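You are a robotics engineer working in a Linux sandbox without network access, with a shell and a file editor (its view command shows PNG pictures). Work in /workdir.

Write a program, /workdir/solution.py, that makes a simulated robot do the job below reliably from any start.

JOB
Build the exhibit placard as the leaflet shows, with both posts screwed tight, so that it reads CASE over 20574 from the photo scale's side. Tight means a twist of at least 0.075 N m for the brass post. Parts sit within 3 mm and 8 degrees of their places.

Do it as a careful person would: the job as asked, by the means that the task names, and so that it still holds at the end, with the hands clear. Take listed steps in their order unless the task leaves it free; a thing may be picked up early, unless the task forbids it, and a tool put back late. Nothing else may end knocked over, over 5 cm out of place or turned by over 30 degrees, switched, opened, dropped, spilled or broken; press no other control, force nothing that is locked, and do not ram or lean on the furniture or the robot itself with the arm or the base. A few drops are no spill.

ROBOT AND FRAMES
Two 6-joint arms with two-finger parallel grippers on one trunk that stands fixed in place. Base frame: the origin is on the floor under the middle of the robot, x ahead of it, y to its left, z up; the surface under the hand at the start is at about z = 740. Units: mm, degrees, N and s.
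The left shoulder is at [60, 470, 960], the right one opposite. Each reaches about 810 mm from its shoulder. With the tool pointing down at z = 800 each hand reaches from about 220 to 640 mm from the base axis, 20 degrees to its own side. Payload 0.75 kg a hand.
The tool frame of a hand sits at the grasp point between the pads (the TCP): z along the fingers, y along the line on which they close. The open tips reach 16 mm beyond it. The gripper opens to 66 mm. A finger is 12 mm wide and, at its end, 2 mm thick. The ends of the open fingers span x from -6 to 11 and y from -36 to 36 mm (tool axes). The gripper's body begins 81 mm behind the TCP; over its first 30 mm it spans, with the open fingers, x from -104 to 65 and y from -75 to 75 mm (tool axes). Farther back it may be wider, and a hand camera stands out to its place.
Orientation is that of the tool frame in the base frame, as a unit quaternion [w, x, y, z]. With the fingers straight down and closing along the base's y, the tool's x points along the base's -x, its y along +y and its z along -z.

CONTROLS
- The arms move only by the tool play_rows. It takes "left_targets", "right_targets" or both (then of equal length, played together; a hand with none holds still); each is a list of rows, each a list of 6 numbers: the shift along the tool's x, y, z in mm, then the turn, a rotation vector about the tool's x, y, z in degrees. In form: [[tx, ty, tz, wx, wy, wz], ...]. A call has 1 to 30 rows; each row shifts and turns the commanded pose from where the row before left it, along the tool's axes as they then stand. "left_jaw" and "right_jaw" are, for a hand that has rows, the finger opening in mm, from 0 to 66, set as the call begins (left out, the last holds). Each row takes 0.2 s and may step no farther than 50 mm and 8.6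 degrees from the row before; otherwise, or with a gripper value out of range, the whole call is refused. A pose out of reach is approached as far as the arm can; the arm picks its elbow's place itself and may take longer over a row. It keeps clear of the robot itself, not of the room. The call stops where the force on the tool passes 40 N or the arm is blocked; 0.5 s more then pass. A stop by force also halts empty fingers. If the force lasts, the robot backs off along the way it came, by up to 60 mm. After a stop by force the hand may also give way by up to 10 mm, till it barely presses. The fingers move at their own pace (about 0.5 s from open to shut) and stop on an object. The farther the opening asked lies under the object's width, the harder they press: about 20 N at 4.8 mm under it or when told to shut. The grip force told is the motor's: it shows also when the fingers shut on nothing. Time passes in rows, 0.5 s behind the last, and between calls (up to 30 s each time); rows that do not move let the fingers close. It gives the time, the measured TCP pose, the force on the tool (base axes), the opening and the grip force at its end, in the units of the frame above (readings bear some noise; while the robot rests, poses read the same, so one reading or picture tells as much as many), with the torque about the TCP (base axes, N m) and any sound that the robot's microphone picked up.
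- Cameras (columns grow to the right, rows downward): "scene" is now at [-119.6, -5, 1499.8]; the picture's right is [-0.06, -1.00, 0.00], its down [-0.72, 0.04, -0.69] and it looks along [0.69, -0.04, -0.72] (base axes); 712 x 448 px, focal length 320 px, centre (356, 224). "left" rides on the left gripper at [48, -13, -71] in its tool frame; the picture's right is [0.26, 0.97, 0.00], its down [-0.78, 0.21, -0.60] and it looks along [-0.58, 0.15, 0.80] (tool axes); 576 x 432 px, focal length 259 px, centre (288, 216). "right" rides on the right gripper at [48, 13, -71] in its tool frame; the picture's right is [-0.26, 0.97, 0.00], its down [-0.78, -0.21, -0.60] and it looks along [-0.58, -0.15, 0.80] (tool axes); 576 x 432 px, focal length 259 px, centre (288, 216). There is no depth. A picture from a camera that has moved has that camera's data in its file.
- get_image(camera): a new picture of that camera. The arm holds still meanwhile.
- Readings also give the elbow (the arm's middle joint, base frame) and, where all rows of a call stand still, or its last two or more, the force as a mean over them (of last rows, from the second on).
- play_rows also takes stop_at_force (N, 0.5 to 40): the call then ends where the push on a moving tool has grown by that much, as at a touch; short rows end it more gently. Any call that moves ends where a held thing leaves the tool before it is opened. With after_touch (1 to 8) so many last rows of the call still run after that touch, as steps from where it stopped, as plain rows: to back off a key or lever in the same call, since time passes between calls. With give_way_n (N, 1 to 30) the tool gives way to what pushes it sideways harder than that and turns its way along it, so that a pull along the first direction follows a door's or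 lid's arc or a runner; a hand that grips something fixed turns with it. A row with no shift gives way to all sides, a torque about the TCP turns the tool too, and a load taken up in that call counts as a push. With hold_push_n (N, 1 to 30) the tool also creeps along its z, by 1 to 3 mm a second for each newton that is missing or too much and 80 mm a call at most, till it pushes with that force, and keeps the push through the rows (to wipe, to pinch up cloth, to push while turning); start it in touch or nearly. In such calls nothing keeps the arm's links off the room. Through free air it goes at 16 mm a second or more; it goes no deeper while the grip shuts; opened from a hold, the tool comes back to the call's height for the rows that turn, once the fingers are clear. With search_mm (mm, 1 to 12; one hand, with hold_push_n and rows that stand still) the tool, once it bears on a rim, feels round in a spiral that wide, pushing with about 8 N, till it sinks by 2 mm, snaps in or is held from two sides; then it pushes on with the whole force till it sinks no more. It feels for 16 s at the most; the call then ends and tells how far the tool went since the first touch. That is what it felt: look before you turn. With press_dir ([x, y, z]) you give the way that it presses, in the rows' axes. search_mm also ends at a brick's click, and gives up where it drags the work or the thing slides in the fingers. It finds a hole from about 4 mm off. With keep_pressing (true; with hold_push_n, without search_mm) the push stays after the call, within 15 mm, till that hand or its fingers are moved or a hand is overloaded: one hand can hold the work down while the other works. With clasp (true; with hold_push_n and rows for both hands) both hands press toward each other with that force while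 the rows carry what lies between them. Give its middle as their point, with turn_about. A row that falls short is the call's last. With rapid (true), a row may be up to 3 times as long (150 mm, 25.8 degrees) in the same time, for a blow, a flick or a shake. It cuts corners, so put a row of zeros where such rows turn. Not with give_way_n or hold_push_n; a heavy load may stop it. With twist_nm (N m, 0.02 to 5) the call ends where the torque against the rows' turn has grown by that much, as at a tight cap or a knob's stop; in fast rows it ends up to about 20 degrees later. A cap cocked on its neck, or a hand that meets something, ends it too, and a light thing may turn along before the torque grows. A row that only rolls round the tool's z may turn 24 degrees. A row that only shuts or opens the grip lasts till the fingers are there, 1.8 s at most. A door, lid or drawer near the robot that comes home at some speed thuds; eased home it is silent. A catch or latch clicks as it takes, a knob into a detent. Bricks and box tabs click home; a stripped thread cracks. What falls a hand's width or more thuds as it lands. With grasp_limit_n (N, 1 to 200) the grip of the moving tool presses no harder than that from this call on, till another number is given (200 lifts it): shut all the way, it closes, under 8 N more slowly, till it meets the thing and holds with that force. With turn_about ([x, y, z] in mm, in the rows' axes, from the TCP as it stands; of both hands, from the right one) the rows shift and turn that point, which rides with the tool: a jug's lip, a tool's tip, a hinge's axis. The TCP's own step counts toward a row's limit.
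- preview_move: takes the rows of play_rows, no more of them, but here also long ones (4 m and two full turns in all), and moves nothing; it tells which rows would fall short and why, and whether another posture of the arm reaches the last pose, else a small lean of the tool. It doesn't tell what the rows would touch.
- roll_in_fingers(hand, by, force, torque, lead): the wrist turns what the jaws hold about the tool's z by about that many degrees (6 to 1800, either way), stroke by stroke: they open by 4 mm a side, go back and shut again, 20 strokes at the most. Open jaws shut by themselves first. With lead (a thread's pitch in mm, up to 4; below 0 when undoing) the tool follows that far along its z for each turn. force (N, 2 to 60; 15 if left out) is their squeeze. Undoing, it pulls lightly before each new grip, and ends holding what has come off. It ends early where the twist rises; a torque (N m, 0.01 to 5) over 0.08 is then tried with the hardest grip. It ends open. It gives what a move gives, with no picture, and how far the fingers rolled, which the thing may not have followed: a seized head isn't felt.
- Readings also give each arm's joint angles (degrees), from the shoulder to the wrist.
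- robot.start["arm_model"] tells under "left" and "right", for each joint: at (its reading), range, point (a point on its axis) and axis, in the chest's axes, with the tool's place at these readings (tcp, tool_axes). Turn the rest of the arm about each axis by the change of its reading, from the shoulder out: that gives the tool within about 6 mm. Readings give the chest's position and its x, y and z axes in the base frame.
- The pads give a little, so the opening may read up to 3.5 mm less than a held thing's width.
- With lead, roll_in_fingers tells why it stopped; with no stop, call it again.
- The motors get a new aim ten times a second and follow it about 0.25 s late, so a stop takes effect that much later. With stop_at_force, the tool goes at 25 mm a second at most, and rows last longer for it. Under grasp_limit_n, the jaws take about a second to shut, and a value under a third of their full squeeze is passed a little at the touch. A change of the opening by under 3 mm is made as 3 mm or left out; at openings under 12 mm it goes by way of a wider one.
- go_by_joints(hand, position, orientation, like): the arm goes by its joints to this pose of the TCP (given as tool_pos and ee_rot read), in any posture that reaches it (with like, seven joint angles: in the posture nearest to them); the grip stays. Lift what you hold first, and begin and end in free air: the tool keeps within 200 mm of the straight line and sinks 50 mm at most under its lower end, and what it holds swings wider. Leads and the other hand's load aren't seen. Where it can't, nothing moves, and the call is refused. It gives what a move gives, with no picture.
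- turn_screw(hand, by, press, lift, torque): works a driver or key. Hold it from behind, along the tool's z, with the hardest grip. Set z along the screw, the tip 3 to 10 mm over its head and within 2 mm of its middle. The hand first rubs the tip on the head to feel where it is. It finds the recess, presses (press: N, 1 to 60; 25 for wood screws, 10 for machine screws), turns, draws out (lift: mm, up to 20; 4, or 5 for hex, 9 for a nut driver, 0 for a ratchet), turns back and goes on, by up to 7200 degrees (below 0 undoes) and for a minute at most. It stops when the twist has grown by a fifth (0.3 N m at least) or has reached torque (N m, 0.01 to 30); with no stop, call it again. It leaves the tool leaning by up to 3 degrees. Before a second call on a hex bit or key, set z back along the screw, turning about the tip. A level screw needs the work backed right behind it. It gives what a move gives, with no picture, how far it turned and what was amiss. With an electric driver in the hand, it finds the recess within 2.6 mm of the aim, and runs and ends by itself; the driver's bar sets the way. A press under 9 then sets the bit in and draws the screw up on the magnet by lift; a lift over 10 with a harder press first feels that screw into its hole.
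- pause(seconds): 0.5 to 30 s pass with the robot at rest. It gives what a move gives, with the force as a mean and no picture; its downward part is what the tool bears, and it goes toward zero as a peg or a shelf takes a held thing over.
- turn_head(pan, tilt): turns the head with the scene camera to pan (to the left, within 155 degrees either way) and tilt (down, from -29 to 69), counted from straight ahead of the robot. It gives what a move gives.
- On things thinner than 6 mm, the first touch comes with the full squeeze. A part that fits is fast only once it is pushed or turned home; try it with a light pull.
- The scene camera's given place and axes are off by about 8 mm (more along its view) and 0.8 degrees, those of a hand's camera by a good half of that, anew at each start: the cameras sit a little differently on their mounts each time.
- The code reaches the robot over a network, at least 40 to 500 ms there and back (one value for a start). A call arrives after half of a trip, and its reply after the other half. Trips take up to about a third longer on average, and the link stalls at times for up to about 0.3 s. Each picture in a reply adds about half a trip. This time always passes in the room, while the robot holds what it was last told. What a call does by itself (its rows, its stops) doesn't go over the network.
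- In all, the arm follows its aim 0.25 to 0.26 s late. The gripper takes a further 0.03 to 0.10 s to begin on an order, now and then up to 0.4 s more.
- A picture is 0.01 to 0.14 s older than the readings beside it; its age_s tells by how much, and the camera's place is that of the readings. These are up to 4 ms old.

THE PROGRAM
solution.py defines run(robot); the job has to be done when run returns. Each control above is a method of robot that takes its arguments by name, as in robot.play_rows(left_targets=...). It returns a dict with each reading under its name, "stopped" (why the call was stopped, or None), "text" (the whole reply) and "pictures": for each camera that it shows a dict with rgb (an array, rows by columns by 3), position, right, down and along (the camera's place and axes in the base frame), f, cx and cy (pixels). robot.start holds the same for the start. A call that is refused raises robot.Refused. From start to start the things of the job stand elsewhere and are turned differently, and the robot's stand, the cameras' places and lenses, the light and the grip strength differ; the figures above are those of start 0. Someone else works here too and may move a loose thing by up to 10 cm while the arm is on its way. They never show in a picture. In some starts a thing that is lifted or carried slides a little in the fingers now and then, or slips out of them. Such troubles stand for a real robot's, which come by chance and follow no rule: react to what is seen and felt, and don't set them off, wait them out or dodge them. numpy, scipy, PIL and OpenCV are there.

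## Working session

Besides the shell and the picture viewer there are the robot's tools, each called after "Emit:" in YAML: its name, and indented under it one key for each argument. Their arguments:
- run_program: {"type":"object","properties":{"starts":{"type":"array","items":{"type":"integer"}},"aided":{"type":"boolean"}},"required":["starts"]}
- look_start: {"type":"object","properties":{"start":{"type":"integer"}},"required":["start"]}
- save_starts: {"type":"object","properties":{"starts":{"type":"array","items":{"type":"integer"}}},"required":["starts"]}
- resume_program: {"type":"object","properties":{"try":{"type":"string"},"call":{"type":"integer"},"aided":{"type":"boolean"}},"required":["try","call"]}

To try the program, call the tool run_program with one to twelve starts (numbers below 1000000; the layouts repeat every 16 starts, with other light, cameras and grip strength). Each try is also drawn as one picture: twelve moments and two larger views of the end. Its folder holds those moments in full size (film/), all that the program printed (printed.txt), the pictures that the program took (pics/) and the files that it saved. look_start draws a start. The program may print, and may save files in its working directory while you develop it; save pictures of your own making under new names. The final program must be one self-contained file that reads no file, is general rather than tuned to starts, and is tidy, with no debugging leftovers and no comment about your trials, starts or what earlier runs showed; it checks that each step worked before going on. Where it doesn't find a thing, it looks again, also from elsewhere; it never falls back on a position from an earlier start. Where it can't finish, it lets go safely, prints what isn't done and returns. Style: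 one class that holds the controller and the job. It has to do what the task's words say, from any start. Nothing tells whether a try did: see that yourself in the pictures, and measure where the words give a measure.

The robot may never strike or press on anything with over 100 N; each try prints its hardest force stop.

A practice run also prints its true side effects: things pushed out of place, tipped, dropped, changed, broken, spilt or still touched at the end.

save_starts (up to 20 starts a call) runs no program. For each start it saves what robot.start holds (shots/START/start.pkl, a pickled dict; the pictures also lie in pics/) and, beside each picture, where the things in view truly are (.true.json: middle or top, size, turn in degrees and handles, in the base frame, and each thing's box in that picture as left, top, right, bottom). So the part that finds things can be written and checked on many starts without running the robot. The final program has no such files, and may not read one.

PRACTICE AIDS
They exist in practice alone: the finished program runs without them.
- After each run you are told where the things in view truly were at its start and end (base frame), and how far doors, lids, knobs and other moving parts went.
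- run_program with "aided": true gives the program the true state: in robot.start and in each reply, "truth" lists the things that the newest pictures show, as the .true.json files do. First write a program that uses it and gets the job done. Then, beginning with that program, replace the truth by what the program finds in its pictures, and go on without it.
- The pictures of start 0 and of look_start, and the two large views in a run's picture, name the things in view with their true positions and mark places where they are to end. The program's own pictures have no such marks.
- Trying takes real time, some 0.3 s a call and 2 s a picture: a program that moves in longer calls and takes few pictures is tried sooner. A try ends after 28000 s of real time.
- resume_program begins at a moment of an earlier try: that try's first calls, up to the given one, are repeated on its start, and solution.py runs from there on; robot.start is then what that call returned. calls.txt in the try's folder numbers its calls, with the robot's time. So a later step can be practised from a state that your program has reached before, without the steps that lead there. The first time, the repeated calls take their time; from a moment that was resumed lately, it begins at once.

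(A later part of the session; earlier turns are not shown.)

```bash
cd /workdir && cat src/g_plan.py src/h_handle.py
```

```text
    # ------------------------------------------------------------ choosing grips

    def pose_costs(self, arm, tools, gaps, solid):
        """How awkward each tool pose is; infinite where it is out of reach or has no room."""
        lean = tilt(tools @ DOWN)
        costs, fit = np.full(lean.shape, np.inf), lean < 66
        q = self.joints_for(arm, tools[fit])
        reached = joint_room(q) > 0
        fit[fit], q = reached, q[reached]
        free = self.room(arm, q, np.broadcast_to(gaps, fit.shape)[fit], solid, enough=10.)
        stretch = np.maximum(JOINT_RANGE[0, 2] + 24 - q[:, 2], 0) / 24
        costs[fit] = (2 * np.maximum(1 - joint_room(q) / 12, 0) ** 2 + stretch ** 2 + (lean[fit] / 45) ** 2
                      + np.where(free > 1, 2 * (1 - free / 10) ** 2, np.inf))
        return costs

    def slack(self, part, poses):
        """Grips turned askew by as much as the jaws will square up, with their costs and extra openings."""
        if part.kind in TILES:
            axis, angles, usual, widening = self.where(part)[2, :3], np.array([0, -13, 13, -26, 26]), 16, .6
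        else:
            axis, angles, usual, widening = X, np.array([0, -6, 6, -12, 12, -20, 20] if part.kind in BARS else [0]), 7, .3
        pads = pose(place=apply(poses, PAD))
        angles = angles[:, None]
        return pads @ turn(axis, angles) @ inv(pads) @ poses, (angles / usual) ** 2, abs(angles) * widening

    def holds(self, part, seat, at_start, at_seat):
        """The arms' every grip on a part, with the best way to take it and the best turn of it in its seat."""
        T, goals, found = self.where(part), self.where(seat.parent) @ seat.T @ part.shape.spins, []
        for arm in self.arms.values():
            poses, widths, costs = part.shape.grips
            if arm.held is part:
                poses, widths, costs = np.vstack([poses, [inv(part.link.value)]]), np.r_[widths, arm.width], np.r_[costs, 0]
            approaches, askew, extra = self.slack(part, poses)
            openings = np.minimum(widths + SPREAD + extra, OPEN)
            take = self.pose_costs(arm, T @ approaches, openings, at_start) + askew + costs
            if arm.held is part:
                take[:], take[0, -1] = np.inf, 0
            elif self.other(arm).held is part:
                take += 2 if len(part.shape.passes) else np.inf
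            give = np.maximum(*[self.pose_costs(arm, shift(z=up) @ goals[:, None] @ poses, widths + RELEASE, at_seat)
                                for up in (0, seat.hover)])
            give += costs + (1 - goals[:, None, :3, 0] @ T[:3, 0]) / 20
            # A post goes into its hole held by the collar, and a bar from above.
            give[:, (widths < 12) | (tilt(poses @ DOWN) > 66)] = np.inf
            found += [Record(arm=arm, grip=poses[i], width=widths[i], cost=costs[i], station=None, aloft=False,
                             take=take[first, i], approach=approaches[first, i], opening=openings[first, i],
                             give=give[last, i], spin=part.shape.spins[last])
                      for i, (first, last) in enumerate(zip(take.argmin(0), give.argmin(0)))]
        return found

    def stations(self, part, avoid=boxes(), aloft=False):
        """Poses in which a part could rest on a free piece of the table, or be passed from hand to hand."""
        draw, count, shape = self.rng.uniform, 3000, part.shape
        if aloft:
            places = shift(draw(280, 440, count), draw(-90, 90, count), TABLE + draw(130, 230, count))
            ways = self.rng.choice(shape.passes, count)
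        else:
            places = shift(draw(235, 600, count), draw(-420, 520, count), TABLE)
            rests = shape.rests[1:] if part.kind == "post" else np.vstack([shape.rests[[0, 0, 0]], shape.rests])
            ways = self.rng.choice(rests, count)
        poses = places @ turn(Z, draw(-180, 180, count)) @ ways
        frames, halves = moved(poses[:, None], shape.solid)
        free = clearance(frames, halves, joined([self.kits, self.stand, self.part_solids([part]), avoid])) > 22
        nearest = (frames[..., 0, 3] - (abs(frames[..., 0, :3]) * halves).sum(-1)).min(1)
        return poses[free & (nearest > 240)][:250 if aloft else 800]

    @staticmethod
    def clashes(giver, takers):
        """For each taker's hold, infinity if the giver's hand is in its way."""
        frames, halves = gripper_boxes(takers[0].arm.hand, np.array([hold.width + SPREAD for hold in takers]))
        solid = moved(giver.grip, gripper_boxes(giver.arm.hand, giver.width + RELEASE))
        free = clearance(np.array([hold.grip for hold in takers])[:, None] @ frames, halves, solid, 20.)
        return np.where(free > 10, 2 - free / 10, np.inf)

    def detours(self, part, holds, relay, solid, avoid, passable):
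        """For each hold, the cost of the best way on to the seat that begins with a station, and that station."""
        grounded = self.stations(part, avoid)
        stations = np.vstack([grounded, self.stations(part, aloft=True)]) if passable else grounded
        aloft = np.arange(len(stations)) >= len(grounded)
        tolls = relay + 4 * (tilt(stations) > 5) * (~aloft | (part.kind != "post"))
        reach = np.array([self.pose_costs(hold.arm, stations @ hold.grip, hold.width + SPREAD, solid) for hold in holds])
        give, extra = np.array([[hold.give, hold.cost] for hold in holds]).T
        passing = np.flatnonzero(np.isfinite(reach[:, aloft]).any(1))
        takers = {i: [k for k in passing if holds[k].arm is not holds[i].arm] for i in passing}
        clashes = {i: self.clashes(holds[i], [holds[k] for k in takers[i]]) for i in passing if takers[i]}
        costs = np.full(reach.shape, np.inf)
        for _ in range(3):
            taken = reach + (np.minimum(give, costs.min(1)) + extra)[:, None]
            onward = np.tile(np.where(aloft, np.inf, taken.min(0)), (len(holds), 1))
            for i, clash in clashes.items():
                onward[i, aloft] = (taken[takers[i]][:, aloft] + clash[:, None]).min(0)
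            costs = tolls + reach + onward
        return costs.min(1), stations[costs.argmin(1)], aloft[costs.argmin(1)]

    def plan(self, part, seat, relay=RELAY, later=None, avoid=boxes()):
        """The hold for a part's next move: to its seat, or else to a station on the way there.

        `relay` is the cost of a station. With `later`, the obstacles as they will be at the part's turn,
        the move is always to a station, which keeps off the boxes `avoid`.
        """
        now = self.obstacles([], [part])
        holds = self.holds(part, seat, self.obstacles([arm for arm in self.arms.values() if arm.held is part], [part]),
                           later or now)
        take, give = np.array([[hold.take, hold.give] for hold in holds]).T
        totals = take + (np.inf if later else give)
        best, least = holds[totals.argmin()], totals.min()
        if least > relay + take.min() + give.min() + 1:
            costs, stations, aloft = self.detours(part, holds, relay, joined([now, later or boxes()]), avoid,
                                                  len(part.shape.passes) and not later)
            first = (take + costs).argmin()
            if take[first] + costs[first] < least:
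                best, least = holds[first], take[first] + costs[first]
                best.station, best.aloft = stations[first], aloft[first]
        if not np.isfinite(least):
            raise Setback("no grip on the %s can be reached" % part.kind)
        return best

    # ------------------------------------------------------------ handling

    def sight(self, arm, part):
        """Measures a part that the hand is about to take."""
        if self.relocate(self.picture(arm), part) is False:
            raise Setback("the %s is not where it was" % part.kind)

    def in_hand(self, arm, sigmas):
        """The covariance of a held part for errors given in the tool's axes, about the pads."""
        carry = adjoint(inv(arm.held.link.value) @ shift(*PAD))
        return carry @ np.diag(np.square(sigmas)) @ carry.T

    def check_hold(self, arm, seat=None):
        """Measures how a part sits in the fingers, and with the same pictures where its seat is."""
        part = arm.held
        if arm.gap < 6:
            raise Setback("the %s has slipped out" % part.kind)
        self.loosen(part.link, self.in_hand(arm, [.25, .05, .25, .05, .3, .05]))
        seen = []
        for eye in [*seat.watchers, arm] if seat else [arm]:
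            view = self.picture(eye)
            if seat:
                seen.append(self.relocate(view, self.base, .45))
            if seat and seat.parent is not self.base:
                self.track(view, seat.parent, .35)
            self.track(view, part, .5, self.in_hand(arm, [6, .3, 7, .4, 8, .4]))
        if False in seen and True not in seen and part.failures < 3:
            raise Setback("the base is not where it was")

    def watch(self, arm, seat):
        """Has the free hand's camera look on from the side, as the holder's own sees depth poorly."""
        foot = self.where(arm.held)[:3, 3]
        eye = apply(self.where(arm), arm.mount.value[:3, 3]) - foot
        view = self.look(foot + 25 * Z, [arm.held, self.base], (160, 230), (22, 45),
                         np.arctan2(eye[1], eye[0]) / RAD + np.array([-90, 90]), 30)
        seat.watchers = [view and view.arm]
        self.check_hold(arm, seat)

    def pick(self, part, hold):
        arm, giver = hold.arm, part.parent if hasattr(part.parent, "hand") else None
        if not giver:
            self.park(self.other(arm))
        self.travel(arm, self.where(part) @ hold.approach @ shift(z=-65), hold.opening)
        self.sight(arm, part)
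        self.line(arm, self.where(part) @ hold.approach @ shift(z=-24))
        self.sight(arm, part)
        self.line(arm, self.where(part) @ hold.approach, step=8)
        self.settle(arm, self.where(part) @ hold.approach, within=1.2, tries=2)
        error = untwist(shift(*-PAD) @ inv(self.where(arm)) @ self.where(part) @ hold.approach @ shift(*PAD))
        askew = norm(untwist(inv(hold.grip) @ hold.approach)[3:])
        self.set_jaw(arm, 0, 5)
        if abs(arm.gap - hold.width + 1) > 4:
            raise Setback("the grip on the %s failed" % part.kind)
        arm.held, arm.width, part.shape = part, hold.width, BARE_POST if part.kind == "post" else part.shape
        self.attach(part, arm, shift(*PAD) @ twist(error * [1, 0, 1, 0, 1, 0]) @ shift(*-PAD) @ inv(hold.grip), [0] * 6)
        sigmas = np.array([1, .4, .8, .6, 4 if part.kind == "post" else 1, .4])
        self.loosen(part.link, self.in_hand(arm, sigmas + askew * np.array([.1, 0, .05, .3, .1, .05])))
        if giver:
            self.let_go(giver)
        else:
            lift = shift(z=45 if part.kind == "post" else 60) @ self.where(arm)
            self.line(arm, self.within_reach(arm, lift, 600), step=6)
        self.check_hold(arm)

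    def let_go(self, arm, parent=None):
        """Opens the jaws a little and draws them back. What they held is left with `parent`."""
        part, arm.held = arm.held, None
        if part.parent is arm:
            self.attach(part, parent, inv(self.where(parent)) @ self.where(part), [1, 1, 1, 1.5, 1.5, 1.5])
        self.relax(arm)
        self.set_jaw(arm, arm.width + RELEASE, 4)
        self.line(arm, self.within_reach(arm, self.where(arm) @ shift(z=-50), 600), step=8)

    def over(self, arm, seat, height, aim=(0, 0)):
        """The tool pose that has the held part at a height over its seat."""
        return self.where(seat.parent) @ shift(*aim, height) @ seat.T @ inv(arm.held.link.value)

    def offset(self, part, seat):
        """How far a part is from its seat, in the axes of what carries that."""
        error = inv(self.where(seat.parent)) @ self.where(part)
        return untwist(pose(error[:3, :3] @ seat.T[:3, :3].T, error[:3, 3] - seat.T[:3, 3]))

    def height(self, part, seat):
        """How far the higher end of a part is above its seat."""
        offset = self.offset(part, seat)
        return offset[2] + abs(offset[4]) * RAD * part.shape.solid[1][0, 0] * .9

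    def lower(self, arm, seat, aim, level, step=4.):
        """Lowers the held part step by step till it is borne, or down to a height over its seat."""
        wanted = height = self.offset(arm.held, seat)[2]
        while height - wanted < (4 if arm.force[2] > 5 else 8) and wanted > level:
            wanted -= step
            if not self.line(arm, self.over(arm, seat, wanted, aim), step=3, free=False):
                break
            height = self.offset(arm.held, seat)[2]

    def peck(self, arm, seat, aim):
        """Brings the held part down on its seat from just above. Gives the height at which it is borne."""
        self.line(arm, self.over(arm, seat, seat.depth + 10, aim))
        self.check_hold(arm, seat)
        self.settle(arm, self.over(arm, seat, seat.depth + 3.5, aim), arm.held.link.value[:3, 3], within=.6)
        for level in [*np.arange(seat.depth - 10, 8, -24), -12]:
            self.lower(arm, seat, aim, level)
            self.check_hold(arm, seat)
            if self.height(arm.held, seat) > level + 5:
                break
        return self.height(arm.held, seat)

    def set_down(self, arm, T):
        """Leaves the held part on the table."""
        seat = self.seat(None, T, 0)
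        self.park(self.other(arm))
        self.travel(arm, self.over(arm, seat, 20))
        self.check_hold(arm)
        self.line(arm, self.over(arm, seat, 6))
        self.line(arm, self.over(arm, seat, -3), step=3, free=False)
        part = arm.held
        self.let_go(arm)
        self.stand_at(part, shift(*(self.where(part) - T)[:2, 3]) @ T, [2, 2, .2, .1, .1, 3])

    def stow(self, arm):
        """Sets down what a hand holds, if anything, wherever that is easiest."""
        if arm.held:
            stations = self.stations(arm.held)
            costs = self.pose_costs(arm, stations @ inv(arm.held.link.value), OPEN, self.obstacles([], [arm.held]))
            self.set_down(arm, stations[(costs + tilt(stations) / 20).argmin()])

    def fetch(self, part, seat):
        """Gets a part into a hand that can bring it to its seat, and turns the seat to suit."""
        for moves in range(7):
            hold = self.plan(part, seat, RELAY * (1 + moves))
            if hold.arm is not part.parent:
                self.pick(part, hold)
            if hold.station is None:
                seat.T = seat.T @ hold.spin
                return hold.arm
            if hold.aloft:
                self.park(self.other(hold.arm))
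                self.travel(hold.arm, hold.station @ inv(part.link.value))
                self.check_hold(hold.arm)
            else:
                self.set_down(hold.arm, hold.station)
        raise Setback("the %s can't be brought within reach" % part.kind)
```

```bash
cd /workdir && cat src/j_steps.py; cat dev/devlib.py dev/e12.py
```

```text
    # ------------------------------------------------------------ the steps

    @staticmethod
    def seat(parent, T, depth, hover=0):
        """A place on a part. What goes there is brought to the height `hover`, and enters by `depth`."""
        return Record(parent=parent, T=T, depth=depth, hover=max(hover, depth + HOVER), watchers=[])

    def bring(self, arm, seat):
        """Carries the held part to its seat. A bar hides that from the hand, so it halts short for a look."""
        self.park(self.other(arm))
        if arm.held.kind in BARS:
            self.travel(arm, self.over(arm, seat, seat.hover + 8, (0, -60)))
            self.check_hold(arm, seat)
        self.travel(arm, self.over(arm, seat, seat.hover))
        self.check_hold(arm, seat)
        if arm.held.kind in TILES:
            self.settle(arm, self.over(arm, seat, seat.hover), arm.held.link.value[:3, 3], within=2.5, tries=2)
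            self.line(arm, self.over(arm, seat, seat.depth + HOVER), step=6)

    def insert(self, arm, seat):
        """Puts the held part into its seat, trying afresh whenever it lands on the rim."""
        part, aim = arm.held, np.zeros(2)
        self.bring(arm, seat)
        for attempt in range(14):
            if attempt == (0 if part.kind == "post" else 4):
                self.line(arm, self.over(arm, seat, seat.depth + 10))
                self.watch(arm, seat)
            scatter = self.rng.normal(size=2) * min(attempt // 3, 3) * .4
            if self.peck(arm, seat, aim + scatter) < min(seat.depth / 2, 3.5):
                return
            aim = np.clip(aim - .5 * (self.offset(part, seat)[:2] - scatter), -2, 2)
        self.line(arm, self.over(arm, seat, seat.hover), step=6)
        raise Setback("the %s doesn't go into its place" % part.kind)

    def draw_forward(self, arm, seat):
        """Slides the scale's front edge up to the frame, so that its back edge has room to drop in."""
        for pull in (2.5, 4, 5.5):
            if self.offset(arm.held, seat)[1] > -.5:
                self.line(arm, self.over(arm, seat, -3, (0, -pull)), step=2, free=False)
                self.check_hold(arm, seat)

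    def tuck(self, scale, seat):
        """Wipes a scale that rests on the frame's back bar forward with the fingertips, till it drops in."""
        entry, around = self.entry(scale, seat), self.obstacles([], [scale])
        hold = min(self.holds(scale, entry, around, around), key=lambda hold: hold.give)
        arm, tool = hold.arm, pose((entry.T @ hold.spin @ hold.grip)[:3, :3]) @ shift(-4, 0, -17.5)

        def tips_at(y, z):
            return self.where(self.base) @ seat.T @ shift(0, y, z) @ tool

        self.park(self.other(arm))
        self.travel(arm, tips_at(-20, 70), OPEN)
        self.relocate(self.picture(arm), self.base)
        self.line(arm, tips_at(2, 26), jaw=0)
        self.settle(arm, tips_at(2, 24), within=1.2)
        for y, z in ((2, 13), (-7, 11), (-20, 70)):
            self.line(arm, tips_at(y, z), step=3, free=False)
        self.attach(scale, self.base, seat.T, [1.5, 1.5, 1.5, 6, 1, .6])

    def sits(self, part, seat):
        """Whether a part, as last measured, is home in its seat."""
        T = self.where(seat.parent) @ seat.T
        gaps = [abs(untwist(inv(T @ spin) @ self.where(part))) for spin in part.shape.spins]
        gap = min(gaps, key=lambda gap: gap[5])
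        height = self.offset(part, seat)[2] + gap[4] * RAD * part.shape.solid[1][0, 0] * .9
        return norm(gap[:2]) < 5 and height < (3 if part.kind in ("post", "scale") else 4.5) and gap[3:].max() < 8

    def confirm(self, part, seat, arm=None):
        """Checks that a part is in its seat: with the hand that just let it go, and if need be with more looks."""
        part.placed = bool(arm and self.track(self.picture(arm), part, .5)) and self.sits(part, seat)
        for side in (-130, -50):
            if part.placed:
                return
            view = self.look(self.middle(part), [part, self.base], part.shape.nearness, (30, 65),
                             [heading(self.where(self.base)) + side], 35)
            if view:
                self.relocate(view, self.base)
                self.loosen(part.link, [3, 3, 3, 5, 2, 2])
                part.found = self.track(view, part, .5) is not False
            part.placed = part.found and self.sits(part, seat)
        if not part.placed:
            part.turned = 0
            self.stand_at(part, self.where(part), [2, 2, 2, 3, 3, 3])
            raise Setback("the %s isn't in its place" % part.kind)

    def put(self, part, seat):
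        """Fetches a part and leaves it in its seat."""
        entry, part.placed = self.entry(part, seat), False
        arm = self.fetch(part, entry)
        if part.kind in TILES:
            place = part.place
            self.read_row(part.kind)
            if part.place != place or part.flip:
                self.stow(arm)
                raise Setback("the tile was misread")
        self.insert(arm, entry)
        if part.kind == "scale":
            self.draw_forward(arm, entry)
        self.let_go(arm, seat.parent)
        if part.kind == "scale":
            self.attach(part, seat.parent, seat.T, [1.5, 1.5, 1.5, 6, 1, .6])
        self.confirm(part, seat, arm)

    def plan_stroke(self, post, seat):
        """The arm, and its tool poses from the seat, for the longest stroke round a post with the least lean."""
        angles, around = np.arange(0, 720, 8), self.obstacles([], [post])
        for lean in (0, 4, 7, 10, 13, 16):
            options = []
            for arm, sign in itertools.product(self.arms.values(), (1, -1)):
                tools = shift(z=82) @ turn(Z, -angles) @ turn(Y, sign * lean) @ DOWN
                q = self.joints_for(arm, self.where(seat.parent) @ seat.T @ tools)
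                good = (joint_room(q) > 0) & (self.room(arm, q, 30, around, 10.) > 4)
                good[1:] &= abs(np.diff(q[:, 5])) < 90
                options += [(arm, tools[run[1:]]) for run in np.split(np.arange(len(angles)), np.flatnonzero(~good))]
            arm, tools = max(options, key=lambda option: len(option[1]))
            if len(tools) > 9:
                return arm, tools
        raise Setback("the post's top is out of reach")

    def wind(self, arm, seat, tools, width, **options):
        """One stroke round a post of that width, or with open jaws. Gives the angle and the twist, or None at a stop."""
        for _ in range(4):
            self.loosen(seat.parent.link, [.4, .4, 0, 0, 0, .15])
            self.relocate(self.picture(arm), seat.parent, .55)
            poses, zero = self.where(seat.parent) @ seat.T @ tools, arm.zero.value
            self.line(arm, poses[0], step=8)
            if self.settle(arm, poses[0], np.zeros(3), within=.9, tries=3) > 2.5:
                self.settle(arm, poses[0], np.zeros(3), within=2, tries=3)
            self.relax(arm)
            self.set_jaw(arm, 0 if width else 30, 4)
            if not width or abs(arm.gap - width) < 2.5:
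                break
            self.set_jaw(arm, 30, 3)
        else:
            raise Setback("the fingers missed the post")
        # The stroke aims a little down, so that it never draws the post out of its thread.
        path = inverse(forward(arm.q + zero) @ inv(poses[0]) @ shift(z=-2) @ poses[1:]) - zero
        done = self.follow(arm, path, rest=0, free=False, **options)
        torque = self.reading[arm.hand + "_ft_torque"][2] if done else None
        reached = norm(untwist(inv(poses) @ self.where(arm))[:, 3:]).argmin()
        self.set_jaw(arm, 30, 3)
        self.follow(arm, self.joints_for(arm, poses[reached::-1]), free=False)
        return reached * norm(untwist(inv(poses[0]) @ poses[1])[3:]), torque

    def screw(self, post, seat):
        """Runs an entered post down by its shaft, then tightens it by its collar, where the grip gives more twist."""
        arm, shaft = self.plan_stroke(post, seat)
        collar = turn(Z, -np.arange(0, 41, 4)) @ shift(z=-27) @ shaft[0] @ shift(-3)
        self.park(self.other(arm))
        self.travel(arm, self.within_reach(arm, self.where(seat.parent) @ seat.T @ shift(z=72) @ shaft[0]), 40)
        self.relocate(self.picture(arm), seat.parent, .55)
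        self.line(arm, self.where(seat.parent) @ seat.T @ shaft[0])
        for more in (0, 360, 720):
            torque = 0
            while post.turned < more + (1350 if torque is None else 2100):
                turned, torque = self.wind(arm, seat, shaft, 11, twist_nm=.05)
                post.turned += max(turned, 50)
            # A stroke with open jaws tells how much of the twist that is read is the wrist's own friction.
            friction, twists = self.wind(arm, seat, collar, 0)[1] or 0, []
            while len(twists) < 3 or len(twists) < 6 and sorted(twists)[-2] < TIGHT:
                twists.append((self.wind(arm, seat, collar, 15.3)[1] or 0) - friction)
            post.twist = max(post.twist, sorted(twists)[-2], .001)
            if post.twist >= TIGHT:
                break
        self.line(arm, self.within_reach(arm, shift(z=100) @ self.where(arm)))
        self.attach(post, seat.parent, seat.T @ shift(z=-THREAD), [.2, .2, 1, .3, .3, .1])

    def entry(self, part, seat):
        """Where a part is let go. The hand must lean away from the title, so the scale goes in by its front edge."""
        tilted = shift(0, -10, 0) @ turn(X, SCALE_ROLL) @ shift(0, 12, 0) if part.kind == "scale" else np.eye(4)
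        return self.seat(seat.parent, seat.T @ tilted, seat.depth, OVER_TILES * (part.kind in TILES))

    def early_moves(self, tasks):
        """Yields holds that bring forward the parts which the growing placard would put out of reach."""
        for task in tasks:
            before = [other for other in tasks if other.step <= task.step and other is not task]
            if task.part.kind == "post" or task.part.parent or not before:
                continue
            built = [moved(self.where(other.seat.parent) @ other.seat.T, other.part.shape.solid) for other in before]
            later = joined([self.obstacles([], [other.part for other in before + [task]])] + built)
            seat = self.entry(task.part, task.seat)
            cost = min(hold.take for hold in self.holds(task.part, seat, later, later))
            try:
                hold = self.plan(task.part, seat, later=later) if cost > 4.5 else None
            except Setback:
                continue
            if hold and hold.take < cost - 1:
                yield task.part, hold

    def ease(self, task, but=None):
        """The least cost of taking a task's part and of giving it to its seat, were another part not there."""
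        around = self.obstacles([], [task.part, but])
        holds = self.holds(task.part, self.entry(task.part, task.seat), around, around)
        return min(hold.take for hold in holds) + min(hold.give for hold in holds)

    def make_room(self, task, tasks):
        """Moves aside the loose parts that lie on a task's seat or keep the hands from it."""
        seat = self.where(task.seat.parent) @ task.seat.T
        frames, halves = moved(shift(z=np.array([0., 30]))[:, None] @ seat, task.part.shape.solid)
        spots, cost = np.array([self.middle(task.part), seat[:3, 3]]), self.ease(task)
        for other in tasks:
            if other is task or other.part.parent or other.part.shape is SHAPES["post"]:
                continue
            blocks = clearance(frames, halves, moved(self.where(other.part), other.part.shape.solid)).min() < 1
            near = cost > AWKWARD and norm(spots - self.middle(other.part)).min() < 260
            if blocks or near and self.ease(task, but=other.part) < cost - 3:
                hold = self.plan(other.part, self.entry(other.part, other.seat), later=ROOM,
                                 avoid=(pose(place=spots), np.full((2, 3), 150.)))
                self.pick(other.part, hold)
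                self.set_down(hold.arm, hold.station)
                cost = self.ease(task)

    # ------------------------------------------------------------ the job

    def on_base(self, part):
        return apply(inv(self.where(self.base)), self.where(part)[:3, 3])

    def tasks(self):
        """The leaflet's steps, with each part's seat."""
        rail_foot, title_foot = PLATE + SHOULDER - 2 * THREAD, PLATE + POST - 2 * THREAD - SOCKET
        rail, title, scale = (self.every(kind)[0] for kind in BARS)

        def rightness(post):
            x, y, z = self.on_base(post)
            return x if norm([abs(x) - HOLE, y - ROW, z - PLATE]) < 15 else x / 1000

        posts = sorted(self.every("post"), key=rightness)
        steps = [[(post, side * HOLE, ROW, PLATE - THREAD, THREAD) for post, side in zip(posts, (-1, 1))],
                 [(tile, PITCH * (tile.place - 2), ROW, PLATE - SLOT, SLOT) for tile in self.read_row("number")],
                 [(rail, 0, ROW, rail_foot, POST - SHOULDER)],
                 [(tile, PITCH * (tile.place - 1.5), ROW, rail_foot + 18 - SLOT, SLOT) for tile in self.read_row("letter")],
                 [(title, 0, ROW, title_foot, SOCKET)], [(scale, 0, FRAME, PLATE, 4)]]
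        tasks = [Record(step=step, part=part, seat=self.seat(self.base, shift(x, y, z), depth))
                 for step, rows in enumerate(steps) for part, x, y, z, depth in rows]
        for task in tasks:
            if task.part.kind == "letter" and rail.placed:
                facing = turn(Z, 180 * (rail.link.value[0, 0] < 0))
                task.seat.parent, task.seat.T = rail, facing @ shift(0, -ROW, -rail_foot) @ task.seat.T
        return tasks

    def open_tasks(self):
        return [task for task in self.tasks() if not task.part.placed or task.part.kind == "post" and not task.part.twist]

    def do(self, part, seat):
        """Does what is still to be done for one part."""
        part.failures += 1
        if not hasattr(part.parent, "hand") and self.sits(part, seat):
            self.attach(part, seat.parent, inv(self.where(seat.parent)) @ self.where(part), np.ones(6))
            self.confirm(part, seat)
        elif part.kind == "scale" and not part.parent and norm(self.on_base(part) - seat.T[:3, 3]) < 8:
            self.tuck(part, seat)
            self.confirm(part, seat)
        else:
            self.put(part, seat)
        if part.kind == "post":
            self.screw(part, seat)

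    def work(self):
        """Does the open tasks, step by step. Within a step, one that is hard to get at waits for the others."""
        cleared = None
        while self.open_tasks():
            tasks = self.open_tasks()
            due = [task for task in tasks if task.step == tasks[0].step]
            begun = [task for task in due if hasattr(task.part.parent, "hand")]
            if begun:
                self.do(begun[0].part, begun[0].seat)
                continue
            for arm in self.arms.values():
                self.stow(arm)
            covered = {"rail": "number", "title": "letter"}.get(due[0].part.kind)
            if covered and not due[0].part.failures:
                self.check_row(covered)
            if due[0].step != cleared:
                cleared = due[0].step
                for part, hold in self.early_moves(tasks):
                    self.pick(part, hold)
                    self.set_down(hold.arm, hold.station)
            task = min(due, key=lambda task: (task.part.failures, max(self.ease(task), AWKWARD)))
            self.make_room(task, tasks)
            self.do(task.part, task.seat)

    def review(self, kinds):
        """Looks at the placard from the front. Gives the tasks, for those kinds of part, that don't seem done."""
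        parts = [part for part in self.parts if part.kind in kinds]
        verdicts = {id(part): set() for part in parts}
        for x in (-80, 80):
            near = [part for part in parts if self.on_base(part)[0] * x > -800]
            middle = apply(self.where(self.base), [x, 0, np.mean([self.on_base(part)[2] for part in near]) + 25])
            view = self.look(middle, near, (170, 230), (25, 45), [heading(self.where(self.base)) - 90], 25)
            for part in near if view and self.relocate(view, self.base) else ():
                self.loosen(part.link, [1, 1, 1, 2, 1, .3])
                verdicts[id(part)].add(self.track(view, part, .5))
        return [task for task in self.tasks() if task.part.kind in kinds and (
            verdicts[id(task.part)] - {None} == {False} or not self.sits(task.part, task.seat)
            or task.part.kind in TILES and task.part.flip)]

    def check_row(self, kind):
        """Reads a row of tiles before it is covered. A tile that is wrong there is to be done again."""
        wrong = [task for task in self.review([kind]) if task.part.failures < 4]
        for task in wrong:
            task.part.placed = False
            self.stand_at(task.part, self.where(task.part), [1, 1, 1, 2, 2, 2])
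        if wrong:
            raise Setback("the row of %ss doesn't read right" % kind)

    def recover(self):
        """After a setback, notes what has slipped out and draws the hands back."""
        self.upset, self.unseen = True, boxes()
        for arm in self.arms.values():
            part = arm.held
            if part and arm.gap < 6:
                self.attach(part, None, self.where(part), np.zeros(6))
                arm.held, part.found = None, False
            if arm.held:
                self.line(arm, self.within_reach(arm, shift(z=100) @ self.where(arm)))
            elif self.room(arm, arm.q[None], arm.gap)[0] < 20:
                self.set_jaw(arm, min(max(arm.gap + RELEASE, 30), OPEN))
                self.line(arm, self.within_reach(arm, self.where(arm) @ shift(z=-55)))

    def finish(self):
        """Sets down whatever is still held, and draws both hands clear."""
        for arm in self.arms.values():
            try:
                self.stow(arm)
                self.park(arm)
            except (Setback, self.robot.Refused) as trouble:
                print("The %s hand isn't clear: %s." % (arm.hand, trouble))

    def build(self):
        amiss = []
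        for attempt in range(16):
            try:
                if attempt:
                    self.recover()
                if not self.base.measured:
                    self.calibrate()
                self.survey()
                self.work()
                amiss = ["a %s isn't seen in its place" % task.part.kind for task in self.review(TILES + BARS)]
                break
            except (Setback, self.robot.Refused) as trouble:
                print("Setback: %s." % trouble)
        amiss += ["the %s isn't fitted" % task.part.kind for task in self.open_tasks()]
        amiss += ["a post may not be tight" for post in self.every("post") if post.placed and post.twist < TIGHT]
        self.finish()
        print("Not done: %s." % "; ".join(amiss) if amiss else "The placard is built.")


def run(robot):
    PlacardBuilder(robot).build()
# ======== development only
import pickle,traceback,time,sys
np.set_printoptions(precision=2,suppress=True,linewidth=160)
KIND={'placard base':'base','letter rail':'rail','title bar':'title','photo scale':'scale','brass post':'post','number tile':'number','letter tile':'letter','tile block':'block','leaflet':'leaflet'}
class Logged:
    def __init__(s,robot): s.robot=robot; s.start=robot.start; s.Refused=robot.Refused; s.log=[]; s.notes=[]; s.n=0
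    def __getattr__(s,name):
        f=getattr(s.robot,name)
        def g(**a):
            try: r=f(**a)
            except s.Refused as e: s.log.append((name,a,{'refused':str(e)})); s.notes.append((len(s.log),'REFUSED %s %s'%(name,e))); raise
            s.log.append((name,a,r))
            if 'text' in r and name!='get_image':
                extra=[l for l in r['text'].split('\n') if l.strip() and not any(l.startswith(k) for k in ('stops so far','clock','left_','right_','chest','head','truth','left joints','right joints'))]
                if extra: s.notes.append((len(s.log),'   <%s> '%name+' | '.join(extra)[:400]))
            return r
        return g
class Dev(PlacardBuilder):
    def __init__(s,robot):
        super().__init__(Logged(robot)); s.fits=[]; s.these=[]; s.lastfit=None; s.t0=time.process_time(); s.glyphs=[]
        for i,p in enumerate(s.parts): p.number=i
    def say(s,*a): s.robot.notes.append((len(s.robot.log),' '.join(str(np.round(x,2)) if isinstance(x,(float,np.ndarray,np.floating)) else str(x) for x in a)))
    def picture(s,arm=None):
        v=super().picture(arm); v.n=len(s.robot.log); return v
    def match(s,view,T,edges,cover):
        f=super().match(view,T,edges,cover); s.lastfit=f; s.these.append(f)
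        if f: s.fits.append(dict(n=view.n,uv=f.uv,agrees=f.agrees,share=f.share,T=T@twist(f.change),kind=getattr(s,'tracking',None),f=view.f,centre=view.centre))
        return f
    def track(s,view,part,*a,**k):
        s.tracking=part.kind; s.these=[]; s.loosened=False
        r=super().track(view,part,*a,**k); s.tracking=None
        if r is not None: s.say('   track',view.arm.hand[0] if view.arm else 's',part.kind,part.number,r,'STRAYED' if s.loosened else '',*[('%.2f n%d s%.0f %s'%(f.share,f.count,f.surprise,np.round(f.change,1)) if f else '-') for f in s.these])
        if len(s.these)>1 and s.these[1] and not s.loosened and r: s.fits.pop()
        elif len(s.these)>1 and s.these[0] and s.these[1]: s.fits.pop(-2)
        return r
    def loosen(s,*a,**k): s.loosened=True; super().loosen(*a,**k)
    def dump(s):
        s.say('cpu',time.process_time()-s.t0,'clock',s.reading['clock'])
        pickle.dump((s.robot.start,s.robot.log),open('log.pkl','wb')); pickle.dump(s.fits,open('fits.pkl','wb')); pickle.dump(s.glyphs,open('glyphs.pkl','wb'))
        open('notes.txt','w').write(''.join('%d %s\n'%n for n in s.robot.notes))
    def dbg(s,view,tile,k,size,grey,likeness,contrast,weight): s.glyphs.append((getattr(view,'n',0),tile.number,k,size,grey,likeness,contrast,weight))
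    def from_truth(s,truth,sig=(1,1,.2,.1,.1,1)):
        for t in truth:
            k=KIND.get(t['name'])
            if k:
                p=[p for p in s.every(k) if not p.found][0]; p.found=p.measured=True
                s.attach(p,None,shift(t['centre'][0],t['centre'][1],t['foot_top_z'][0])@turn(Z,t['yaw']),(2,2,.5,2,2,.1) if k=='post' else sig)
    def of(s,kind): return [p for p in s.parts if p.kind==kind]
    def adopt(s,view,part,T,tumbled):
        super().adopt(view,part,T,tumbled); s.say('ADOPT',view.arm.hand[0] if view.arm else 's',part.kind,part.number,part.found,T[:3,3].round(),'%.0f %.0f'%(heading(T),tilt(T)),'TUMBLED' if tumbled else '',np.array(s.merit),'share %.2f'%(s.lastfit.share if s.lastfit else 0))
    def plan(s,part,seat,*a,**k):
        h=super().plan(part,seat,*a,**k); s.say('PLAN',part.kind,part.number,h.arm.hand,'w',h.width,'pad',apply(h.grip,PAD).round(),'lean %.0f off %.0f'%(np.degrees(np.arctan2(h.grip[2,0],-h.grip[2,2])),norm(untwist(inv(h.grip)@h.approach)[3:])),'take %.1f give %.1f'%(h.take,h.give),'' if h.station is None else 'station %s %.0f %.0f'%(h.station[:3,3].round(),heading(h.station),tilt(h.station))); return h
    def check(s,truth):
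        out=[]; B=[t for t in truth if t['name']=='placard base']; W=shift(*B[0]['centre'][:2],740)@turn(Z,B[0]['yaw'])@inv(s.where(s.base)) if B and s.base.found else np.eye(4)
        for p in s.parts:
            if not p.found: out.append('no-'+p.kind); continue
            T=[t for t in truth if KIND.get(t['name'])==p.kind]
            if not T or p.kind=='leaflet': continue
            c=apply(W,s.middle(p))[:2]; t=min(T,key=lambda t:norm(c-t['centre'][:2])); d=norm(c-t['centre'][:2]); a=(heading(s.where(p))-t['yaw']+180)%360-180
            if p.kind not in TILES+('base',) or not p.measured: a=(a+90)%180-90
            if d>(6 if p.measured else 16) or abs(a)>(5 if p.measured else 30) and p.kind!='post': out.append('BAD-%s%d(%.0f,%.0f)'%(p.kind,p.number,d,a))
        return out
def guarded(robot,f):
    b=Dev(robot)
    try: f(b)
    except Exception: b.say(traceback.format_exc()); sys.stdout.write(traceback.format_exc()[-120:])
    finally: b.dump()
def status(b,arm,tag):
    r=b.reading; h=arm.hand
    b.say(tag,'t',r['clock'],'F',r[h+'_force'],'T',r[h+'_ft_torque'],'gap',arm.gap,r[h+'_grasp_force'])
def truth(b,name,near):
    T=[t for t in b.robot.log[-1][2].get('truth',[]) if t['name']==name]
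    if T: t=min(T,key=lambda t:norm(np.array(t['centre'])-near)); b.say('   truth',{k:v for k,v in t.items() if k not in('box','name','size')})
def tr(b,part):
    T=[t for t in b.robot.log[-1][2].get('truth',[]) if KIND.get(t['name'])==part.kind]
    if T:
        W=b.where(part); c=apply(W,part.shape.solid[0][0,:3,3]); t=min(T,key=lambda t:norm(np.array(t['centre'])-c)); b.say('   truth',t['centre'],'yaw',t['yaw'],'tilt',t['tilt'],t['foot_top_z'],'est',c,'%.0f %.0f'%(heading(W),tilt(W)))
def _peck(s,arm,seat,aim):
    h=PlacardBuilder.peck(s,arm,seat,aim); tr(s,arm.held); s.say('PECK',arm.held.kind,'aim',np.array(aim,float),'hover',s.hov[:3],'felt',s.felt[:3],'seen',s.offset(arm.held,seat),'F',arm.force); return h
def _lower(s,arm,seat,*a,**k):
    s.hov=s.offset(arm.held,seat); h=PlacardBuilder.lower(s,arm,seat,*a,**k); s.felt=s.offset(arm.held,seat); return h
Dev.peck=_peck; Dev.lower=_lower
def _peck(s,arm,seat,aim):
    s.hov=None; h=PlacardBuilder.peck(s,arm,seat,aim); tr(s,arm.held); s.say('PECK',arm.held.kind,'%.1f'%h,'aim',np.array(aim,float),'hover',s.hov[:3],'seen',s.offset(arm.held,seat),'F',arm.force); return h
def _lower(s,arm,seat,*a,**k):
    if s.hov is None: s.hov=s.offset(arm.held,seat)
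    PlacardBuilder.lower(s,arm,seat,*a,**k)
Dev.peck=_peck; Dev.lower=_lower; Dev.hov=None
def _wind(s,arm,seat,tools,width,**o):
    n=len(s.robot.log); r=PlacardBuilder.wind(s,arm,seat,tools,width,**o); h=arm.hand
    T=[t for c in s.robot.log[n:] for t in c[2].get('truth',[])]; P=apply(s.where(seat.parent)@seat.T,66*Z)
    y=[(t['yaw'],t['foot_top_z'][0]) for t in T if t['name']=='brass post' and norm(t['centre']-P)<20][:1]; B=[(t['centre'][:2],t['yaw']) for t in T if t['name']=='placard base'][:1]
    s.say('WIND',h,'n',len(tools),'%.0f %s'%r,'before',y,B)
    return r
Dev.wind=_wind
def _mark(name):
    def f(s,*a,**k):
        p=[x for x in a if hasattr(x,'kind')]
        s.say('>>',name,*[(x.kind,x.number) for x in p],'t=%.0f'%s.reading['clock']); r=getattr(PlacardBuilder,name)(s,*a,**k)
        if name in('put',): tr(s,p[0]); s.say('PUT',p[0].kind,s.offset(p[0],a[1]))
        if name=='screw': s.say('SCREWED',p[0].turned,'%.3f'%p[0].twist)
        if name=='survey': s.say('TILES',[(p.number,TEXT[p.kind][p.place],'%.2f'%p.sureness) for p in s.parts if p.kind in TILES])
        return r
    setattr(Dev,name,f)
for _n in('survey','put','screw','pick','set_down','review','recover','finish','confirm'): _mark(_n)
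_print=print
def exp(b):
    global print
    seen=[]
    def print(*a):
        b.say('PRINT',*a); seen.append(a)
        if seen.count(a)==1: _print(*a)
        if seen.count(a)>=3 or len(seen)>7: raise KeyError('enough')
    b.build()
def run(robot): guarded(robot,exp)
```

```bash
cd /workdir && cat dev/brief.sh; ls runs | tail -15; grep -n -E "PRINT|>> (put|recover)|PECK rail|PLAN rail" runs/023_start44/notes.txt | cut -c1-200 | tail -60
```

```text
#!/bin/bash
# brief.sh RUN from to [width]
awk -v a=$2 -v b=$3 '$1>=a && $1<=b' runs/$1/notes.txt | cut -c1-${4:-170}
022_start25
022_start26
022_start27
023_start32
023_start33
023_start34
023_start35
023_start36
023_start37
023_start38
023_start42
023_start44
023_start45
023_start46
023_start47
304:527 >> put ('number', 13) t=1086
337:578 >> put ('rail', 1) t=1193
338:578 PLAN rail 1 right w 24 pad [ 0.  0. 15.] lean -14 off 0 take 1.6 give 0.1 
352:601 PECK rail 82.1 aim [0. 0.] hover [-0.26  0.68 85.02] seen [-1.84  1.18 72.03  0.32  4.22 -0.15] F [1.2 1.7 3.3]
358:609 PECK rail 82.7 aim [ 0.92 -0.59] hover [ 0.93 -0.16 85.1 ] seen [ 0.76 -0.35 72.07  0.2   4.44 -0.55] F [1.  1.  2.1]
364:620 PECK rail 83.1 aim [ 0.54 -0.42] hover [-0.23  1.4  86.26] seen [ 0.55 -1.74 65.28 -0.58  7.45 -0.2 ] F [-0.5 -0.7 -0.4]
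370:630 PECK rail 83.8 aim [0.42 0.08] hover [ 4.81 -6.87 83.8 ] seen [ 4.62 -3.99 71.79 -0.7   5.03 -0.17] F [-0.7 -0.8 -2.1]
392:657 PECK rail 29.3 aim [-2.03  2.17] hover [ 19.66 -17.76  75.47] seen [ 13.03 -13.27  15.12  -1.14  -5.94   1.52] F [-2.3 -3.   1.9]
402:668 PECK rail 81.5 aim [-1.8   1.81] hover [ 11.33 -10.19  79.78] seen [ 6.98 -8.67 60.64 -0.58  8.76 -0.07] F [ 0.4  1.  -3.2]
425:697 PECK rail 6.4 aim [-2.63  1.79] hover [ 28.84 -27.29  68.89] seen [ 19.45 -17.38   6.35   0.71   0.03   0.26] F [1.7 2.4 0.1]
435:709 PECK rail 91.8 aim [-1.4   2.23] hover [ 29.47 -22.5   93.96] seen [ 27.19 -22.27  91.24   1.2    0.22  -0.15] F [-4.9 -5.4 -1.4]
445:719 PECK rail 92.0 aim [-2.33  2.94] hover [ 27.56 -20.78  85.86] seen [ 25.79 -21.27  90.45   1.01   0.66   0.18] F [-6.  -7.2 -2.1]
455:731 PECK rail 83.2 aim [-3.4   1.96] hover [ 27.81 -22.39  81.02] seen [ 21.73 -19.43  81.46   1.14   0.75   0.04] F [-5.5 -5.9 -1.5]
465:743 PECK rail 85.5 aim [-1.82  2.  ] hover [ 25.02 -20.78  84.76] seen [ 22.74 -18.36  83.86   0.93   0.67   0.04] F [-4.5 -6.5 -0.7]
475:756 PECK rail 96.1 aim [-1.92  2.89] hover [ 24.78 -20.08  92.88] seen [ 24.34 -17.62  87.64   1.25  -3.54  -0.14] F [0.7 1.6 0.5]
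485:766 PECK rail 96.1 aim [-2.42  0.78] hover [ 15.94 -15.99  83.59] seen [ 15.09 -13.09  93.55   0.79   1.08   0.08] F [-5.  -5.7 -1.3]
495:779 PECK rail 94.3 aim [-1.32  0.83] hover [ 15.56 -14.1   97.78] seen [ 14.31 -12.69  92.12   0.98   0.91   0.34] F [ 2.7  3.4 -0.2]
496:780 PRINT Setback: the rail doesn't go into its place.
497:780 >> recover t=1537
509:785 >> put ('rail', 1) t=1550
510:785 PLAN rail 1 right w 24 pad [ 4.  0. 19.] lean 6 off 0 take 0.0 give 0.4 
520:799 PECK rail 86.2 aim [0. 0.] hover [-1.39  2.85 83.35] seen [-2.71  2.21 83.5   1.07  1.14  0.25] F [ 1.9  1.9 -1.5]
526:810 PECK rail 77.8 aim [ 1.35 -1.11] hover [ 2.77 -2.49 84.79] seen [ 1.58 -0.07 69.54 -0.13 -3.48 -0.45] F [-7.3 -7.7  0.5]
534:828 PECK rail 76.5 aim [ 0.56 -1.07] hover [ 3.56 -3.18 81.79] seen [  0.08   0.78  49.99   0.32 -11.1   -0.19] F [0.1 0.7 2.1]
542:845 PECK rail 80.6 aim [ 0.83 -1.54] hover [ 0.8  -1.69 83.05] seen [  2.14  -0.56  46.33   0.04 -14.34  -0.01] F [0.9 1.7 2.1]
560:871 PECK rail 58.9 aim [-0.54 -1.44] hover [ 0.09 -2.08 84.95] seen [-3.08  1.43 57.43  0.32  0.61 -0.34] F [0.1 0.9 9. ]
574:891 PECK rail 58.0 aim [ 0.47 -1.75] hover [ 0.02 -1.7  85.8 ] seen [-0.23 -2.02 57.26  0.27  0.3   0.04] F [ 0.5 -0.1  7.7]
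588:910 PECK rail 71.3 aim [ 0.76 -0.53] hover [ 1.64 -1.12 83.41] seen [-8.28  2.08 67.61  0.2   1.55 -0.11] F [1.6 1.1 9.1]
602:928 PECK rail 67.4 aim [ 2.22 -2.08] hover [ 2.02 -2.45 86.38] seen [-0.37  1.24 66.38  1.02  0.45 -0.33] F [-0.8 -1.1  7.3]
616:946 PECK rail 66.8 aim [ 1.85 -1.56] hover [ 2.13 -1.39 84.26] seen [ 0.01  0.21 66.03  0.24  0.32 -0.09] F [0.7 1.3 8. ]
630:964 PECK rail 66.2 aim [ 0.76 -2.8 ] hover [-1.05 -1.25 86.46] seen [-0.01 -1.81 65.74  0.23  0.2  -0.27] F [-0.5 -0.2  8.9]
644:981 PECK rail 67.0 aim [ 1.33 -2.33] hover [ 1.69 -3.68 84.51] seen [-1.22  1.59 65.93  0.42  0.43 -0.45] F [0.4 1.9 8.1]
658:996 PECK rail 68.0 aim [ 1.97 -3.46] hover [ 1.7  -3.83 84.65] seen [ 1.97 -3.41 66.84  0.39  0.5  -0.07] F [-0.2  0.9  6.7]
672:1014 PECK rail 66.6 aim [ 1.59 -2.33] hover [ 1.04 -2.11 86.54] seen [-0.04 -0.45 65.71  0.54  0.37 -0.03] F [ 2.6  2.4 10.2]
686:1032 PECK rail 66.3 aim [ 0.37 -0.28] hover [ 0.4   0.29 86.25] seen [-1.45  1.82 65.39  0.39  0.38  0.3 ] F [-0.4 -0.1  7.5]
687:1033 PRINT Setback: the rail doesn't go into its place.
688:1033 >> recover t=1855
700:1037 >> put ('rail', 1) t=1869
701:1037 PLAN rail 1 right w 24 pad [14. -0.  5.] lean 30 off 0 take 0.0 give inf station [286. -69. 892.] -83 45
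703:1039 PLAN rail 1 left w 24 pad [-22.   0.  15.] lean -28 off 0 take 4.2 give 1.6 
706:1041 PRINT Setback: the rail is not where it was.
707:1041 >> recover t=1887
719:1045 >> put ('rail', 1) t=1902
720:1045 PLAN rail 1 right w 24 pad [10. -0.  5.] lean 29 off 0 take 0.0 give inf station [303. -80. 895.] -91 45
722:1047 PLAN rail 1 left w 24 pad [-22.   0.  15.] lean -28 off 0 take 4.8 give 1.6 
735:1074 PECK rail 80.3 aim [0. 0.] hover [-0.3  -1.3  85.66] seen [ 2.4   1.76 74.99 -0.04 -2.21  0.41] F [ 1.1 -1.3  3.2]
741:1085 PECK rail 80.6 aim [-1.2  -0.88] hover [-1.34  0.68 84.52] seen [-0.42 -1.28 73.   -0.21 -3.17 -0.09] F [ 2.4 -1.3  1.4]
747:1093 PECK rail 80.6 aim [-0.99 -0.24] hover [-0.99 -0.22 84.71] seen [ 6.51  1.55 70.62 -0.01 -4.18  0.08] F [ 2.5 -1.7  2.4]
753:1103 PECK rail 80.2 aim [-1.41 -0.04] hover [-1.71 -0.83 81.74] seen [-7.52 -0.93 71.37 -0.42 -3.7  -0.07] F [-7.   7.6 -2.6]
767:1120 PECK rail 84.4 aim [ 1.72 -0.  ] hover [-1.01 -1.4  80.04] seen [ 3.84  1.17 70.59  0.1  -5.8   0.17] F [ 7.5 -8.9  1.6]
777:1131 PECK rail 90.0 aim [-0.52 -0.49] hover [-7.98 -6.73 77.37] seen [ -3.59  -4.61  65.13  -0.6  -10.42   0.85] F [ 0.6 -0.1 -4. ]
799:1152 PECK rail 36.5 aim [0.96 2.31] hover [-54.9  -35.27  61.76] seen [-43.7  -23.61  31.93   1.53  -1.91   1.27] F [-7.1  8.2  8.3]
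821:1170 PECK rail 23.5 aim [3.13 1.82] hover [-57.82 -34.43  53.4 ] seen [-42.71 -29.18  20.19   1.4   -1.39   0.29] F [-7.3 10.1  3.5]
839:1193 PECK rail 30.3 aim [1.78 3.36] hover [-58.88 -36.06  62.39] seen [-47.58 -28.08  28.51   1.12  -0.73  -0.14] F [-5.8  8.   3.9]
861:1215 PECK rail 42.4 aim [2.02 2.75] hover [-58.4  -39.13  58.17] seen [-39.92 -26.69  36.41   1.68  -2.53  -0.33] F [-3.7  4.9  5.3]
879:1235 PECK rail 33.8 aim [ 2.56 -0.04] hover [-43.   -31.69  73.94] seen [-31.25 -23.32  31.92   0.63  -0.78  -0.44] F [-1.5  2.3 -0.3]
897:1257 PECK rail 35.6 aim [-0.38  2.58] hover [-45.12 -29.39  68.48] seen [-20.75 -14.91  34.42   0.37  -0.5   -0.73] F [-4.6  4.1  4.5]
911:1274 PECK rail 57.0 aim [1.73 3.12] hover [-32.75 -20.93  68.72] seen [-15.55 -16.32  48.79   0.11   3.46  -0.74] F [ 2.  -3.1  0.2]
921:1285 PECK rail 89.4 aim [2.24 2.04] hover [-10.84  -9.68  77.1 ] seen [-16.98  -4.93  63.62  -0.62 -10.78   1.57] F [-4.3  4.2 -0.5]
922:1286 PRINT Setback: the rail doesn't go into its place.
```

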